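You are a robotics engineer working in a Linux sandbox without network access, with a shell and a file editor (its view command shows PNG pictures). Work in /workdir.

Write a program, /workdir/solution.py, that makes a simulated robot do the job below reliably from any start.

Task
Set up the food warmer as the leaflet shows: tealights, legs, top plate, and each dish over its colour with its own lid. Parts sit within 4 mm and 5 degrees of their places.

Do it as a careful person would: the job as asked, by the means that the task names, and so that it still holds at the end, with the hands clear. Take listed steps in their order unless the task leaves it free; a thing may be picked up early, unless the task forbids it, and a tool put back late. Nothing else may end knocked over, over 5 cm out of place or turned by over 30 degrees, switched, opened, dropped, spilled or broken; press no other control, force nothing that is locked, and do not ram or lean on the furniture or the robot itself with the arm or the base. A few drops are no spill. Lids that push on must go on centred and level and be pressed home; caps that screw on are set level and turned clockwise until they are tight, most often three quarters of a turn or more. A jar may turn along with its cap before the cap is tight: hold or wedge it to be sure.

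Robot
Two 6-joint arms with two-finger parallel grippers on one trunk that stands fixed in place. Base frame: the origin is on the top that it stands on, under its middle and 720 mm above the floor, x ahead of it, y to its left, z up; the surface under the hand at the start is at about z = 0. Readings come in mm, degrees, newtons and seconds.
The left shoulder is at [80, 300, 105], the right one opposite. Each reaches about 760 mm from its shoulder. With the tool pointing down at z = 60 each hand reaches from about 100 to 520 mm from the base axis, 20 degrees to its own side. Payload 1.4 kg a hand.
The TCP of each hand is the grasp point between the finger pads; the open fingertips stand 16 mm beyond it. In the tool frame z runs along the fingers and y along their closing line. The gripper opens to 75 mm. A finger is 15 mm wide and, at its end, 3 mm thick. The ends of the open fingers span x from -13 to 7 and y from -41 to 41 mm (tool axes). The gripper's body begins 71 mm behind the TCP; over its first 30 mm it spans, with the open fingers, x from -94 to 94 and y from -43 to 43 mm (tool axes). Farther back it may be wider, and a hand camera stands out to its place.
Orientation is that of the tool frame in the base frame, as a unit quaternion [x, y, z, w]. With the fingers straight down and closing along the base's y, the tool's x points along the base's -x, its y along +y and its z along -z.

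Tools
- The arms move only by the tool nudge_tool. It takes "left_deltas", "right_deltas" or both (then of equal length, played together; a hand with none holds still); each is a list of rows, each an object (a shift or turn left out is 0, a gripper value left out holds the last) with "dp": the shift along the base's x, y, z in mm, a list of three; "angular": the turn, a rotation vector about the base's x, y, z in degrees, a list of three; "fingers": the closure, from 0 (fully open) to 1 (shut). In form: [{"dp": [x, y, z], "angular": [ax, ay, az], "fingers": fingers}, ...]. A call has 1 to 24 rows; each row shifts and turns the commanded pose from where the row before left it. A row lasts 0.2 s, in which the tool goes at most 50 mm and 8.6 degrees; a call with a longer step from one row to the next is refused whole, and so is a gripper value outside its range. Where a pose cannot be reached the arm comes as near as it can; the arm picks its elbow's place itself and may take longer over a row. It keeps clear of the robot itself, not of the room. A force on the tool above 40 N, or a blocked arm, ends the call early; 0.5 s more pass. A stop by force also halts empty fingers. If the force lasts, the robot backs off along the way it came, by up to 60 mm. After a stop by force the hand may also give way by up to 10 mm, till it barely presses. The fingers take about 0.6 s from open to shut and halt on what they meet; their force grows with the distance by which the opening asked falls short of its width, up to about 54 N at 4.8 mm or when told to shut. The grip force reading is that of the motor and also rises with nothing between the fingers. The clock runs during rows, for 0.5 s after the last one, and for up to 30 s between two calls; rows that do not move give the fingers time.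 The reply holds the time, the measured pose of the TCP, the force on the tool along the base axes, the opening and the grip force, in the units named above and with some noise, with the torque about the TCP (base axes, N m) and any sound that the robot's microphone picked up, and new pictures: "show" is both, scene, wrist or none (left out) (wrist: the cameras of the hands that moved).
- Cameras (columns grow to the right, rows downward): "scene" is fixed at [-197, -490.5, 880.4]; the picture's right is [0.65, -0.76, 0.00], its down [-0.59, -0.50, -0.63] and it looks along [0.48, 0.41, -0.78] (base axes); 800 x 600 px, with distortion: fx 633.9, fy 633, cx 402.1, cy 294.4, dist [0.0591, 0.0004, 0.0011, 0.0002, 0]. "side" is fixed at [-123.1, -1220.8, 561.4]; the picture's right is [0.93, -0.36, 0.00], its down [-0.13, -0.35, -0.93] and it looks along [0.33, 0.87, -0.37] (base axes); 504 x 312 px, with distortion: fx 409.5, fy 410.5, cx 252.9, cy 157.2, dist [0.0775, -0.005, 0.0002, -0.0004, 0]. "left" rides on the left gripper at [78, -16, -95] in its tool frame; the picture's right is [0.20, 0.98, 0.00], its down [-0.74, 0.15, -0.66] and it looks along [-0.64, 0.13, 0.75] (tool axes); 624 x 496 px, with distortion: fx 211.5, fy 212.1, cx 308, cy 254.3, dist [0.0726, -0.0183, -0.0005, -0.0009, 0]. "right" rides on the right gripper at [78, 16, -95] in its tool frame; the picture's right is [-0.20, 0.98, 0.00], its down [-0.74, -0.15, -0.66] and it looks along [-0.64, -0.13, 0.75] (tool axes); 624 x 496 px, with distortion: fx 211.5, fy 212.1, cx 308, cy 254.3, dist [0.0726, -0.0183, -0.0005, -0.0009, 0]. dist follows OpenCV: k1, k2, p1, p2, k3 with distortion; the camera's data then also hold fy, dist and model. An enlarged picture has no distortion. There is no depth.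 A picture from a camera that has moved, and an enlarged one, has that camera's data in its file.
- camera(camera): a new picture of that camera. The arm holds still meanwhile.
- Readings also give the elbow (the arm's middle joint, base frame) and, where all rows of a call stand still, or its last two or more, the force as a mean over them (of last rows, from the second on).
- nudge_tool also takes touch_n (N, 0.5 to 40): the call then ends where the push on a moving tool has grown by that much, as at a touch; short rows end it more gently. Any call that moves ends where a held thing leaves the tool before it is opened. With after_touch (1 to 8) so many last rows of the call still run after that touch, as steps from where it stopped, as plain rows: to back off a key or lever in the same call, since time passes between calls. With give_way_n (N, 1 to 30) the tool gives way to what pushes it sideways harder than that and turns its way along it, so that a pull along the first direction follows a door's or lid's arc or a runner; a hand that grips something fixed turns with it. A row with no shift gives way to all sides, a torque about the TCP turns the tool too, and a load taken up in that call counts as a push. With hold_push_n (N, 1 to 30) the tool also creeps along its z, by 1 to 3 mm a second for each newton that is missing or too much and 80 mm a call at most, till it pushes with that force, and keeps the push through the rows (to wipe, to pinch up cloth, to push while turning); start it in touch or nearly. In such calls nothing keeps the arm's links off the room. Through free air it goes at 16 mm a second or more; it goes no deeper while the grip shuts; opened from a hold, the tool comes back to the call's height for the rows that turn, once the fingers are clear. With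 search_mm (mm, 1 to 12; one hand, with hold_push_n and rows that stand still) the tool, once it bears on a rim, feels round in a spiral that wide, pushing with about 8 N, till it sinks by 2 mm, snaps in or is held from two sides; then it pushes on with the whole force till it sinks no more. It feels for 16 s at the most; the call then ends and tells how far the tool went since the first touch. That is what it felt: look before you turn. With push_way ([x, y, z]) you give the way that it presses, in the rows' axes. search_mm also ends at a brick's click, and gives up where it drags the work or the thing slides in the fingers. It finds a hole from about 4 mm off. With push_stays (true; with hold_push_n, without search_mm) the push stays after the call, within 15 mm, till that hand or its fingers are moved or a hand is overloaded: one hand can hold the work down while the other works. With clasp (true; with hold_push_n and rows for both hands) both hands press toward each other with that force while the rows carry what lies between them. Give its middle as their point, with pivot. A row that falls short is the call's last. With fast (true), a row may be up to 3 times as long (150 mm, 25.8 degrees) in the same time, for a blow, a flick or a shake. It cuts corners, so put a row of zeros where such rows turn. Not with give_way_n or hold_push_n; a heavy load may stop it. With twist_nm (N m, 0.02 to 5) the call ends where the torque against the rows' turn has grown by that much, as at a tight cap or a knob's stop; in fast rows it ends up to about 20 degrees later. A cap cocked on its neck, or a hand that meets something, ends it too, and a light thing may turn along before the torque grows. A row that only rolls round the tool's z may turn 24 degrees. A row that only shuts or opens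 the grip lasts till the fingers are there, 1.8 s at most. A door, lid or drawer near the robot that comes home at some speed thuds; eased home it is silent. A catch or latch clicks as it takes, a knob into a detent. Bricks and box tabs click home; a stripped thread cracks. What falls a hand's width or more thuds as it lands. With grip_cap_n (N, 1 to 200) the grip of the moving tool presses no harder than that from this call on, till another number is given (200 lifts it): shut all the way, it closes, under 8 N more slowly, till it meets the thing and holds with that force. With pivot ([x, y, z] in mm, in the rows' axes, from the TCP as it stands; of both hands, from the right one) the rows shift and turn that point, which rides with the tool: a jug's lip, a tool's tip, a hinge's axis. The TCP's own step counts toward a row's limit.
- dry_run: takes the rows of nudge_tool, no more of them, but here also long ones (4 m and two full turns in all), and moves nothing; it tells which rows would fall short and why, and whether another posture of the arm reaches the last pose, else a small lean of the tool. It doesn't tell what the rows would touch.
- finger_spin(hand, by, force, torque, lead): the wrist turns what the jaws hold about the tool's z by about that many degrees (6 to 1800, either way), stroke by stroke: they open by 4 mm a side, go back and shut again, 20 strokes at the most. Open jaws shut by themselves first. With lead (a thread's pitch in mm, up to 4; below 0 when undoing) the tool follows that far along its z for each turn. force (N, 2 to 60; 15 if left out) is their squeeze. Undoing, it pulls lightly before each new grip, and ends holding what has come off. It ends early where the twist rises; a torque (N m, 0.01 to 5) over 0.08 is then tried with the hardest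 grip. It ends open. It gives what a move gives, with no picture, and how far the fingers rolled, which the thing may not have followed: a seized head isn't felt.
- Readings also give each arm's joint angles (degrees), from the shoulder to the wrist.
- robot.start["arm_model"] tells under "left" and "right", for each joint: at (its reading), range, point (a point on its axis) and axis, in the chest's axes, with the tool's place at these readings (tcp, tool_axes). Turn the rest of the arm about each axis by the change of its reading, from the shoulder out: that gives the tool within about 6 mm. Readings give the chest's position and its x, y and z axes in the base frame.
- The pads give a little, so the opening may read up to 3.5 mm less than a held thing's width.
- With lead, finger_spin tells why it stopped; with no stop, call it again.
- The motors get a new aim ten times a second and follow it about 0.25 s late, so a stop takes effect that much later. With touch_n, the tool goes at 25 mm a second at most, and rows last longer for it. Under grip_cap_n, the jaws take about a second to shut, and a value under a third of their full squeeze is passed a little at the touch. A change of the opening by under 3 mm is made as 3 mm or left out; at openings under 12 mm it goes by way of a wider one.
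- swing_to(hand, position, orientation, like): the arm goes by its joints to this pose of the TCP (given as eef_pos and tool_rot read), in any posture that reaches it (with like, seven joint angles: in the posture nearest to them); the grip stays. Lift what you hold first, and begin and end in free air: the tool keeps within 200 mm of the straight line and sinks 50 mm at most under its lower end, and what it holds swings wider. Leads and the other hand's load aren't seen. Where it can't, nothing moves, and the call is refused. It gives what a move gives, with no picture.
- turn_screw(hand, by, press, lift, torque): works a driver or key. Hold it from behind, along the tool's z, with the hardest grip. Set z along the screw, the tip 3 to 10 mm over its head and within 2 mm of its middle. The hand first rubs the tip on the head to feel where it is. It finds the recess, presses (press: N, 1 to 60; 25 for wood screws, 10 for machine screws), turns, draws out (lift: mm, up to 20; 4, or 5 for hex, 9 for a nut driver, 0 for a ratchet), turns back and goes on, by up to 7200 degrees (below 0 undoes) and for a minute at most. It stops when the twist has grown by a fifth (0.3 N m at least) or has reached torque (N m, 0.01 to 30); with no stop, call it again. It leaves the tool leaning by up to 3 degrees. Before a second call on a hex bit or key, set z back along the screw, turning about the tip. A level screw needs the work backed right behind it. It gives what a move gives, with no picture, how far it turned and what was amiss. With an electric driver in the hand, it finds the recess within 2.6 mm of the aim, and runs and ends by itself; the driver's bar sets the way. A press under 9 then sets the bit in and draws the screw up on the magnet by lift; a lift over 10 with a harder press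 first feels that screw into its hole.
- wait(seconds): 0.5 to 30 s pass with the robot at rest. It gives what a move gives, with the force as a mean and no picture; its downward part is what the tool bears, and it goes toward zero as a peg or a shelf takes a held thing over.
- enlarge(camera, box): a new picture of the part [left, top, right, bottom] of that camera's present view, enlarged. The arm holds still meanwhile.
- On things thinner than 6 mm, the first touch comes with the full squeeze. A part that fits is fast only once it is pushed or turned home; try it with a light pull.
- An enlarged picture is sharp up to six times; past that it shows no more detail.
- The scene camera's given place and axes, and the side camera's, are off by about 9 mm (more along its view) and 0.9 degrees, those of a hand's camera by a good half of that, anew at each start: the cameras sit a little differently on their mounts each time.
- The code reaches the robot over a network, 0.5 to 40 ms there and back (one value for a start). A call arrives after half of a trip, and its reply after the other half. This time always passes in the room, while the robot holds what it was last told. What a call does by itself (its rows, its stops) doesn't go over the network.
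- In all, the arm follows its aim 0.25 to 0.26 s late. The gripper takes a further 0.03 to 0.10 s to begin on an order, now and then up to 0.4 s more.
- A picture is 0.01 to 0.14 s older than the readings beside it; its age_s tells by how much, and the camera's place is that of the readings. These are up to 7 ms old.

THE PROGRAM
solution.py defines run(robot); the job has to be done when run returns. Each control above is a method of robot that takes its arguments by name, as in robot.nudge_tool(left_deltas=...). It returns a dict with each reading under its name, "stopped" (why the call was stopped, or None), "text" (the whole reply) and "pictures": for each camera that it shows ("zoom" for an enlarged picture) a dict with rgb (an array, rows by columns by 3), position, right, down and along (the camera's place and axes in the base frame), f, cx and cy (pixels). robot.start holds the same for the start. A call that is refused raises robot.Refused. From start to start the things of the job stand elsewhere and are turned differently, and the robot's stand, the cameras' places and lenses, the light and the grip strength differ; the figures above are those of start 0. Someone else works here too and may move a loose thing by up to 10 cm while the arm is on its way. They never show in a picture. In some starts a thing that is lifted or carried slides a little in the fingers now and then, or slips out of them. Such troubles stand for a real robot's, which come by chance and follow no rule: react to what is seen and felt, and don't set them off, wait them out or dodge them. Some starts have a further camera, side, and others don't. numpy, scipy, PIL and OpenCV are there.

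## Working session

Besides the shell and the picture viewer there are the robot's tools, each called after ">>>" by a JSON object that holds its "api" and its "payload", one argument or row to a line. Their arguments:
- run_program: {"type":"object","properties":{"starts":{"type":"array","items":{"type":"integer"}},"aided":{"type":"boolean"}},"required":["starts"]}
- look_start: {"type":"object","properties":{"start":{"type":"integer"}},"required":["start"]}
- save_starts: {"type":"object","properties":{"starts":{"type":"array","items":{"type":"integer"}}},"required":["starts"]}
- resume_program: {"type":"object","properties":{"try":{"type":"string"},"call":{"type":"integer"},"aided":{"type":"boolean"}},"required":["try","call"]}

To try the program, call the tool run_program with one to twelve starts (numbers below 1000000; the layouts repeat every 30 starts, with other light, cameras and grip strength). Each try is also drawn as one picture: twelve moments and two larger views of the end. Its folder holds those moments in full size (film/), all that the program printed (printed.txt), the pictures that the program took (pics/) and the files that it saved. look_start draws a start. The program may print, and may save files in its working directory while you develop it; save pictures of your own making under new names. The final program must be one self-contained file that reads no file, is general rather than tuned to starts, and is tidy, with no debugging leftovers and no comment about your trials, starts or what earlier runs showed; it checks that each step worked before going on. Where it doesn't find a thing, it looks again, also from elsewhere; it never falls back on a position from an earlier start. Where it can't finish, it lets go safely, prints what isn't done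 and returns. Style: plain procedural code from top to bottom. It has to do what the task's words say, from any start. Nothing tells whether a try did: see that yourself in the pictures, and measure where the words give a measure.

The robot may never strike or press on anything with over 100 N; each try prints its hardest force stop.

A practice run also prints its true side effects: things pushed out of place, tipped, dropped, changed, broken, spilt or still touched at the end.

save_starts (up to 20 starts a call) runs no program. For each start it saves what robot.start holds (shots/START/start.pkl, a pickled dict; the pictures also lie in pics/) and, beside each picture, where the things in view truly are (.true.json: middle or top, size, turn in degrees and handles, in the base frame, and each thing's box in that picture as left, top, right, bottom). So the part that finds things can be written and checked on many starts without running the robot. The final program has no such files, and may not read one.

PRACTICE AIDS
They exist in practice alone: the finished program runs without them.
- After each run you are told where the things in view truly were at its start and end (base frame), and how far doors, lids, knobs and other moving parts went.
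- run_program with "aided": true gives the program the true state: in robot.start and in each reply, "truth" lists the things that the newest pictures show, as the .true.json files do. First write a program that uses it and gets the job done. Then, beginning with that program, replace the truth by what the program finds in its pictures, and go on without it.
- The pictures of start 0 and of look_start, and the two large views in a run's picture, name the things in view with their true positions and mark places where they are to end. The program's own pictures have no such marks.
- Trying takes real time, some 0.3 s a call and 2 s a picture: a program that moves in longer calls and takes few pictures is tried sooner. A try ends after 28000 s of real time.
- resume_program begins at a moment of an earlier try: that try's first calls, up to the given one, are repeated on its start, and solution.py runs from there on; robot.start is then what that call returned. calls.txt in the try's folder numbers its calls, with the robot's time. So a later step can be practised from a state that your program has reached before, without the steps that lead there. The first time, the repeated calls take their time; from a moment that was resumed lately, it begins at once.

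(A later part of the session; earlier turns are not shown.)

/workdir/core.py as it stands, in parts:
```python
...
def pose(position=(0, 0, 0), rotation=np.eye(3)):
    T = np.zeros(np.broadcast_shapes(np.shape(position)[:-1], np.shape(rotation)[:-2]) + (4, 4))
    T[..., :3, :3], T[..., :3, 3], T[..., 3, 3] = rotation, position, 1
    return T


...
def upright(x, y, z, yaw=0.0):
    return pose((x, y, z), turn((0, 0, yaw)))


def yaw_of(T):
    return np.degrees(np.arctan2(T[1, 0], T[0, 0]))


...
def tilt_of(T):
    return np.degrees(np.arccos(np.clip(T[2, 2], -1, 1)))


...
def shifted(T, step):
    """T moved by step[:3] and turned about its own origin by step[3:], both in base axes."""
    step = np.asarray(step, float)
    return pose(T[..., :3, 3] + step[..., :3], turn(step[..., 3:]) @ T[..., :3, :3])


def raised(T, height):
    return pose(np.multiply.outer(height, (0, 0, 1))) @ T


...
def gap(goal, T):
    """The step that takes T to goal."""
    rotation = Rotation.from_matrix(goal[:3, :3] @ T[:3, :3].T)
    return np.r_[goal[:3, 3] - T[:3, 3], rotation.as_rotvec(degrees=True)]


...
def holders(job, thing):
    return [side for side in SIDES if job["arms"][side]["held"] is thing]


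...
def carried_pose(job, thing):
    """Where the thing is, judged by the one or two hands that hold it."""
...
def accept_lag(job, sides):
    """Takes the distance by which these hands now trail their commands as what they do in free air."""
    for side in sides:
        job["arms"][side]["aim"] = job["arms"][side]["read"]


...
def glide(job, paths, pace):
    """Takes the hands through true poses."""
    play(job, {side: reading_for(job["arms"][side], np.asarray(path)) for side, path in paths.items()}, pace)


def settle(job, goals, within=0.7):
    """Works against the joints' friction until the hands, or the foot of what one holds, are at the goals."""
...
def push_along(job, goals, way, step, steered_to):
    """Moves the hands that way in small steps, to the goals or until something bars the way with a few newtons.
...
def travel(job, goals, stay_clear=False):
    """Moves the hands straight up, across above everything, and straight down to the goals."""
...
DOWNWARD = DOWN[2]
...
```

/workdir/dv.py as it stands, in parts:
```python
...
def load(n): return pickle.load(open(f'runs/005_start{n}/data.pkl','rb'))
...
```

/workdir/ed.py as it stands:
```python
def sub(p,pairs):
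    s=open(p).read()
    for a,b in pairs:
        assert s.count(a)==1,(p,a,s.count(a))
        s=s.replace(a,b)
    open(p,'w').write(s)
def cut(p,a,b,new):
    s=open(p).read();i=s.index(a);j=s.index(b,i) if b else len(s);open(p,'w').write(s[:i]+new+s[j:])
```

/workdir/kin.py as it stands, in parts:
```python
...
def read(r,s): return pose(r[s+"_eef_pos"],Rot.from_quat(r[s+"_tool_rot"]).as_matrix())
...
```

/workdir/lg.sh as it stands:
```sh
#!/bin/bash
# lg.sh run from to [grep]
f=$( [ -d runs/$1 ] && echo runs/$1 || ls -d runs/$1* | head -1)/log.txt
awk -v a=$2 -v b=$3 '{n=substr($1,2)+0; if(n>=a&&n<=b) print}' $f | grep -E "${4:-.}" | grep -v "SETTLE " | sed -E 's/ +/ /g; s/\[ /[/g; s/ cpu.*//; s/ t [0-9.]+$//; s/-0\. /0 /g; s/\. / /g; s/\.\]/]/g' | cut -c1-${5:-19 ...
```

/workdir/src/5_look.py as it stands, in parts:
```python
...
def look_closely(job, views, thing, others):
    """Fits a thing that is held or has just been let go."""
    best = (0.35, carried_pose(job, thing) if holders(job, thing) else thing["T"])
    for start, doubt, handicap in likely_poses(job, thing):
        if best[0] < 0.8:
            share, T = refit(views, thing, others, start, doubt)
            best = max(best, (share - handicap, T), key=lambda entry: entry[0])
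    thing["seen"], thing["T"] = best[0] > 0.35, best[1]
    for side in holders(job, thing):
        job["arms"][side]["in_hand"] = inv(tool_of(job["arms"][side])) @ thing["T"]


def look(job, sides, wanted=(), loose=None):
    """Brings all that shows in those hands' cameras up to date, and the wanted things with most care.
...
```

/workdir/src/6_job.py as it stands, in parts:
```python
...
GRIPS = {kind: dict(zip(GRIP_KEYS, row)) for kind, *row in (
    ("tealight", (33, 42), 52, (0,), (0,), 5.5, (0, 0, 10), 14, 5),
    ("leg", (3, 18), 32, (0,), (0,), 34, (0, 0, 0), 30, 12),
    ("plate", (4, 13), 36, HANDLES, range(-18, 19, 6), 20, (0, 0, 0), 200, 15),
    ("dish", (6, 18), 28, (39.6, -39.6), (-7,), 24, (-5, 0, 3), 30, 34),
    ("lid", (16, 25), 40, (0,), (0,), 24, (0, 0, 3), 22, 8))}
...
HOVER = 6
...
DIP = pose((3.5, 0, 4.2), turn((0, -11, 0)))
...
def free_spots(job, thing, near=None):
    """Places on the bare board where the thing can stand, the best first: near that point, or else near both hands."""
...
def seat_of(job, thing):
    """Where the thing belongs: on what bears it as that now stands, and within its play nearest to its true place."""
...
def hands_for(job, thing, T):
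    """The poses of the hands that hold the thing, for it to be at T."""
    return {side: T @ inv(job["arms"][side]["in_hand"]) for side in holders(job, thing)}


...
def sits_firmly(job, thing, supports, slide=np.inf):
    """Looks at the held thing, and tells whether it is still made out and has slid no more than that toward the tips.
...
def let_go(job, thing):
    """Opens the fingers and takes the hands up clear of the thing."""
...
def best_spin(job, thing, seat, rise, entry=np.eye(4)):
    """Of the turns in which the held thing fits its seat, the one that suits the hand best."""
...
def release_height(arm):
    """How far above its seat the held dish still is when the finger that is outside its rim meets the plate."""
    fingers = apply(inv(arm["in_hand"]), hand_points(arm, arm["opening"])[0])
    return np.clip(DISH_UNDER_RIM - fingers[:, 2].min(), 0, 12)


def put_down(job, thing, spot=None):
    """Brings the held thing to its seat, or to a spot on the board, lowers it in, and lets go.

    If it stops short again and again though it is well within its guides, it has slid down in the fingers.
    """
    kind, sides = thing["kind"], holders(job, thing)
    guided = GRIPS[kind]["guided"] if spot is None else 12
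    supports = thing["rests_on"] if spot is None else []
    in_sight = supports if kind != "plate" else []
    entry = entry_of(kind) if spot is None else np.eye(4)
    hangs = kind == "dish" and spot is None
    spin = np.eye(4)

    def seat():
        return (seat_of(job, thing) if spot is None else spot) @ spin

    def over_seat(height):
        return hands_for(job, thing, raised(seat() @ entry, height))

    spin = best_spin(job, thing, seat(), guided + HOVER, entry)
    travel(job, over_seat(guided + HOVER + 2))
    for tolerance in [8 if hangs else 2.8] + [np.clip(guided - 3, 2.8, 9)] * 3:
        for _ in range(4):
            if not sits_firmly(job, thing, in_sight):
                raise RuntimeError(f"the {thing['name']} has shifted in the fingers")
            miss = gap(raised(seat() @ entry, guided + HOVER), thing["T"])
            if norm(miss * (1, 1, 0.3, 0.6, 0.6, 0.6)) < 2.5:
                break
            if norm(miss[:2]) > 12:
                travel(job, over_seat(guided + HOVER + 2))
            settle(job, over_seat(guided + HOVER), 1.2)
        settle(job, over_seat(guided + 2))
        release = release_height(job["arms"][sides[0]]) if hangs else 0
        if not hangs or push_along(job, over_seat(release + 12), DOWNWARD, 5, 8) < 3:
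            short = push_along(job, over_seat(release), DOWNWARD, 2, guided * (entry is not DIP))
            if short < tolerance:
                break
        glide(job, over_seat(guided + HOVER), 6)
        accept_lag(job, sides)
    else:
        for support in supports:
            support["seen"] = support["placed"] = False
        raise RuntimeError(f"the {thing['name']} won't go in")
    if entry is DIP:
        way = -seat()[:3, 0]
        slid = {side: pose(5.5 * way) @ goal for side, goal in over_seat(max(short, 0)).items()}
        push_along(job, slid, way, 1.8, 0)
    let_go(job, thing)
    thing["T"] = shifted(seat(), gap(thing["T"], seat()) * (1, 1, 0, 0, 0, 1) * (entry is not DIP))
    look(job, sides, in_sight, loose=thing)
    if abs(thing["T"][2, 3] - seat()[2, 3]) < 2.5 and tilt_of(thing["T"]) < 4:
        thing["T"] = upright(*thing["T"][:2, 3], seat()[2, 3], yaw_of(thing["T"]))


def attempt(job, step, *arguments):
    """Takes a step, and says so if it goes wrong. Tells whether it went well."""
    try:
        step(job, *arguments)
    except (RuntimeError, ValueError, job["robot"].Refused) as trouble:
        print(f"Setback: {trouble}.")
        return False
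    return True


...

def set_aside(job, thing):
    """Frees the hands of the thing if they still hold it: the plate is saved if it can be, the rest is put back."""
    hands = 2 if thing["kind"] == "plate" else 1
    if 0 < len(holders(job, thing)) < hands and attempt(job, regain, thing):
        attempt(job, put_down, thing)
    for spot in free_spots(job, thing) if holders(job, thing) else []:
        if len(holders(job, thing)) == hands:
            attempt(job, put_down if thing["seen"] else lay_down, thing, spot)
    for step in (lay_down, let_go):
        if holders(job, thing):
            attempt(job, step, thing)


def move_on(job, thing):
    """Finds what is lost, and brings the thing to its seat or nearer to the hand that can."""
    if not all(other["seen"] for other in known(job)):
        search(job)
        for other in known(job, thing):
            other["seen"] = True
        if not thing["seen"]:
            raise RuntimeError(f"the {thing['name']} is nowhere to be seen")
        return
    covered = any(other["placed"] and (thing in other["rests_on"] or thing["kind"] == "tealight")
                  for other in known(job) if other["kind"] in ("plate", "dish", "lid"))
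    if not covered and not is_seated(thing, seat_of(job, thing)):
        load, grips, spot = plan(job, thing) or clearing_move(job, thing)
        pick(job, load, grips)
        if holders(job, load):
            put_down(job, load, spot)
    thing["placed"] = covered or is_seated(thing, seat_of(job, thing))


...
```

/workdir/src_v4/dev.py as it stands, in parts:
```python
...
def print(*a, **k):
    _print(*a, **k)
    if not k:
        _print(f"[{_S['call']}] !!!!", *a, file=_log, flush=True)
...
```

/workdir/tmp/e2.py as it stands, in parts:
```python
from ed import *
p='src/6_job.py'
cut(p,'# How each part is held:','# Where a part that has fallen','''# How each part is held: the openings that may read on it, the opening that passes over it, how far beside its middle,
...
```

```bash
cd /workdir; ls runs/023_start42; ls runs/023_start42/states | tail -3; python3 - <<'EOF'
import pickle,glob
f=sorted(glob.glob('runs/023_start42/states/*truth.pk'))[-1]
t=pickle.load(open(f,'rb'));print(len(t));x=t[0]
x=x.get('things') if isinstance(x,dict) else x
print(x[0]);print([ (a['name'],a['centre']) for a in x])
EOF
./lg.sh 023_start39 225 275 'PICK|PUT_DOWN|LET_GO|LAY|!!!!|INSTALLED|SEARCH|look leg|refit leg|FOUND' 170
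```

```text
calls.txt
film
film.png
log.txt
ov
pics
printed.txt
raw.pkl
solution.py
states
0701_search.pkl
0722_searched.pkl
0722_truth.pk
9
{'name': 'warmer leg', 'centre': [241.0, -348.0, 66.0], 'size': [14.0, 90.0, 89.0], 'yaw': -90.0, 'tilt': 0, 'foot_top_z': [22.0, 111.0]}
[('warmer leg', [241.0, -348.0, 66.0]), ('warmer leg', [241.0, -32.0, 66.0]), ('top plate', [241.0, -191.0, 117.0]), ('tealight', [240.0, -288.0, 30.0]), ('red dish', [240.0, -93.0, 86.0]), ('red dish lid', [240.0, -95.0, 119.0]), ('tealight', [241.0, -191.0, 30.0]), ('yellow dish', [240.0, -192.0, 86.0]), ('yellow dish lid', [241.0, -190.0, 119.0]), ('tealight', [241.0, -92.0, 30.0]), ('green dish', [240.0, -290.0, 86.0]), ('green dish lid', [241.0, -290.0, 119.0]), ('warmer base', [241.0, -190.0, 21.0]), ('warmer parts board', [331.0, -60.0, 10.0]), ('blue drying cloth', [602.0, -497.0, 22.0])]
[225] LET_GO leg 1 [231.9 62.5 8.4] yaw -89.8 tilt 0.2 left at [231.7 63.2 57.5] lean 1 roll -36
[228] refit leg 1 slack 0.7/1.0 support 0.80 change [0.2 -0.3 0.3 -0.1 0.6 -0.4]
[228] look leg 1 [232.1 62.2 8.3] yaw -90.2 tilt 0.6 change [0.2 -0.3 0.3 -0.1 0.6 -0.4] TRUE [222.0, 59.0] foot 8.0 yaw -1.0 tilt 0
[228] PICK leg 1 right at [232.1 62.2 58.4] lean 4 roll 25
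[235] look leg 1 [232.8 61.1 8 ] yaw -90.0 tilt 0.0 change [0.7 -1.1 0 0 0 0.2] TRUE [222.0, 59.0] foot 8.0 yaw -1.0 tilt 0
[241] refit leg 1 slack 0.7/1.7 support 0.71 change [-0.2 -0.3 0 -0.2 -0.3 -0.2]
[241] refit leg 1 slack 2.0/1.9 support 0.48 change [0.7 -3.2 5 -3.9 -0.2 0 ]
[241] refit leg 1 slack 3.0/2.4 support 0.70 change [-0.3 -1.4 0 -0.8 -0.1 -0.6]
[241] refit leg 1 slack 7.0/4.6 support 0.69 change [-0.5 -1.6 0.1 -0.8 0.1 -0.6]
[241] look leg 1 [232.1 60 24.7] yaw -90.2 tilt 0.5 change [-0.7 0.2 0.1 -0.2 -0.2 -0.1] TRUE [220.0, 58.0] foot 24.0 yaw -1.0 tilt 1
[241] PUT_DOWN leg 1 seat [256.2 -345.4 21.9] yaw 0.6 tilt 0.0
[245] refit leg 1 slack 0.7/1.6 support 0.07 change [-0.6 0.3 -0.3 -1.3 0.5 1.6]
[245] refit leg 1 slack 2.0/3.0 support 0.09 change [0.6 0.8 -1.6 -0.8 -0.3 -0.3]
[245] refit leg 1 slack 3.0/5.3 support 0.34 change [-2.1 -2.3 -4.9 -4.7 3.3 -4.9]
[245] refit leg 1 slack 7.0/14.9 support 0.34 change [-8 -0.3 -9 -2.7 9.5 -5.9]
[245] look leg 1 [271.3 -329.6 57 ] yaw -179.7 tilt 5.6 change [1.5 3.6 2.1 0.3 -0.8 0.2] TRUE [265.0, -334.0] foot 21.0 yaw -90.0 tilt 23
[245] !!!! Setback: the leg 1 has shifted in the fingers.
[245] LAY_DOWN leg 1
[262] LET_GO leg 1 [221.6 50.3 44.6] yaw -89.6 tilt 3.7 right at [218.5 51.4 94.8] lean 5 roll 25
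[265] refit leg 1 slack 0.7/1.0 support 0.34 change [-1 -0.1 -0.2 0.6 -3.3 0 ]
[265] refit leg 1 slack 2.5/3.0 support 0.36 change [-2.2 -1.3 -0.9 2.4 -2.3 0.6]
[265] refit leg 1 slack 8.0/8.0 support 0.37 change [-2.6 -1 -1.2 2.3 -1.9 0.7]
[265] look leg 1 [221.6 50.3 44.6] yaw -89.6 tilt 3.7 change [0 0 0 0 0 0] TRUE [209.0, 65.0] foot 8.0 yaw 0.0 tilt 0
[265] !!!! Setback: the leg 1 isn't where it was.
[265] SEARCH ['leg 1']
```

```bash
cd /workdir; cat > fin.py <<'EOF'
"""Final errors from the last truth of aided runs."""
import pickle,glob,sys,numpy as np,collections
E=collections.defaultdict(list)
for d in sorted(sum([glob.glob('runs/'+p+'*') for p in sys.argv[1:]],[])):
    fs=sorted(glob.glob(d+'/states/*truth.pk'))
    if not fs or 'is set up' not in open(d+'/printed.txt').read(): print(d,'NOT DONE');continue
    ts=pickle.load(open(fs[-1],'rb'));seen={}
    for x in ts:
        for a in (x.get('things') if isinstance(x,dict) else x) or []: seen[a['name'],round(a['centre'][1]/50)]=a
    b=next(a for a in seen.values() if a['name']=='warmer base')['centre'];out=[]
    for (n,_),a in seen.items():
        k={'warmer leg':(66,(158,-158)),'top plate':(117,(0,)),'tealight':(30,(98,0,-98))}.get(n) or ((119,(98,0,-98)) if n.endswith('lid') else (86,(98,0,-98)) if n.endswith('dish') else None)
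        if not k: continue
        e=min(np.hypot(a['centre'][0]-b[0],a['centre'][1]-b[1]-y) for y in k[1]);E[n.split()[-1]].append(e)
        if e>2.9 or abs(a['centre'][2]-k[0])>1 or a['tilt']>1: out.append(f"{n} {e:.1f} z{a['centre'][2]} t{a['tilt']}")
    if out or b[:2]!=[241,-190]: print(d,b,out)
for k,v in E.items(): print(k,len(v),np.percentile(v,[50,90,97,100]).round(1))
EOF
python3 fin.py 020 022 023
```

```text
runs/020_start20 [241.0, -190.0, 21.0] ['yellow dish 3.2 z86.0 t0']
runs/022_start31 NOT DONE
runs/022_start35 [241.0, -190.0, 21.0] ['green dish 3.2 z86.0 t0']
runs/022_start39 NOT DONE
runs/022_start42 NOT DONE
runs/023_start31 NOT DONE
runs/023_start42 [241.0, -190.0, 21.0] ['red dish lid 3.2 z119.0 t0']
leg 52 [0.  1.  1.  1.4]
plate 26 [1.  1.2 1.4 1.4]
tealight 78 [0. 1. 1. 1.]
dish 78 [1.4 2.8 2.8 3.2]
lid 78 [1.  2.2 2.2 3.2]
```

```bash
cd /workdir; cat > tmp/e3.py <<'EOF'
from ed import *
p='src/6_job.py'
cut(p,'def put_down(job, thing, spot=None):','def attempt(job','''def put_down(job, thing, spot=None):
    """Brings the held thing to its seat, or to a spot on the board, lowers it in, and lets go.

    If it stops short, it is tried a little to either side. If it stops short even so, though it is well within its
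    guides, it has slid down in the fingers.
    """
    kind, sides = thing["kind"], holders(job, thing)
    guided = GRIPS[kind]["guided"] if spot is None else 12
    in_sight = thing["rests_on"] if spot is None and kind != "plate" else []
    dips, hangs = (spot is None and kind == name for name in ("tealight", "dish"))
    entry = DIP if dips else np.eye(4)
    spin = best_spin(job, thing, seat_of(job, thing) if spot is None else spot, guided + HOVER, entry)

    def seat():
        return (seat_of(job, thing) if spot is None else spot) @ spin

    def over_seat(height, aside=0):
        return hands_for(job, thing, raised(seat() @ pose((aside, 0, 0)) @ entry, height))

    strict, lenient = 8 if hangs or spot is not None else 2.8, np.clip(guided - 3, 2.8, 9)
    travel(job, over_seat(guided + HOVER + 2))
    for aside, tolerance in ((0, strict), (2.2, strict), (-2.2, strict), (0, lenient), (0, lenient)):
        for _ in range(4):
            if not sits_firmly(job, thing, in_sight):
                raise RuntimeError(f"the {thing['name']} has shifted in the fingers")
            miss = gap(raised(seat() @ entry, guided + HOVER), thing["T"])
            if norm(miss * (1, 1, 0.3, 0.6, 0.6, 0.6)) < 2.5:
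                break
            if norm(miss[:2]) > 12:
                travel(job, over_seat(guided + HOVER + 2))
            settle(job, over_seat(guided + HOVER), 1.2)
        settle(job, over_seat(guided + 2, aside))
        release = release_height(job["arms"][sides[0]]) if hangs else 0
        if not hangs or push_along(job, over_seat(release + 12, aside), DOWNWARD, 5, 8) < 3:
            short = push_along(job, over_seat(release, aside), DOWNWARD, 2, 0 if dips else guided)
            if short < tolerance:
                break
        glide(job, over_seat(guided + HOVER), 6)
        accept_lag(job, sides)
    else:
        raise RuntimeError(f"the {thing['name']} won't go in")
    if dips:
        push_along(job, over_seat(max(short, 0), -5.5), -seat()[:3, 0], 1.8, 0)
    let_go(job, thing)
    thing["T"] = shifted(seat(), gap(thing["T"], seat()) * (1, 1, 0, 0, 0, 1) * (not dips))
    look(job, sides, in_sight, loose=thing)
    if abs(thing["T"][2, 3] - seat()[2, 3]) < 2.5 and tilt_of(thing["T"]) < 4:
        thing["T"] = upright(*thing["T"][:2, 3], seat()[2, 3], yaw_of(thing["T"]))


''')
cut(p,'def set_aside(job, thing):','def move_on(','''def set_aside(job, thing):
    """Frees the hands of the thing if they still hold it: the plate is saved if it can be, the rest is put back.

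    Whatever should have borne it is then in doubt.
    """
    hands = 2 if thing["kind"] == "plate" else 1
    if 0 < len(holders(job, thing)) < hands and attempt(job, regain, thing):
        attempt(job, put_down, thing)
    if holders(job, thing):
        for spot in free_spots(job, thing):
            if len(holders(job, thing)) == hands:
                attempt(job, put_down if thing["seen"] else lay_down, thing, spot)
        for step in (lay_down, let_go):
            if holders(job, thing):
                attempt(job, step, thing)
        for support in thing["rests_on"]:
            support["seen"] = support["placed"] = False


''')
p='src/5_look.py'
sub(p,[('''    """Fits a thing that is held or has just been let go."""
    best = (0.35, carried_pose(job, thing) if holders(job, thing) else thing["T"])
''','''    """Fits a thing that is held or has just been let go. The latter has to fit well to count as seen."""
    best = (0.35, carried_pose(job, thing) if holders(job, thing) else thing["T"])
'''),
('''thing["seen"], thing["T"] = best[0] > 0.35, best[1]''','''thing["seen"], thing["T"] = best[0] > (0.35 if holders(job, thing) else 0.55), best[1]''')])
EOF
PYTHONPATH=. python3 tmp/e3.py; ./build.sh dev; timeout 500 python3 plan_test.py 1 1; grep -n "" runs/023_start31/calls.txt | sed -n 328,334p
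```

```text
True -3.4 -1.9 t1L t1R t2L t2R t3L l1L l1R l2L l2R ppLR rdR ydL ydR gdL gdR rlR ylR glR 408 38s 1 ['']
328:328 514.3 s nudge_tool
329:329 515.6 s nudge_tool
330:330 518.2 s nudge_tool
331:331 518.2 s camera
332:332 526.3 s nudge_tool
333:333 530.7 s nudge_tool
334:334 531.8 s nudge_tool
```

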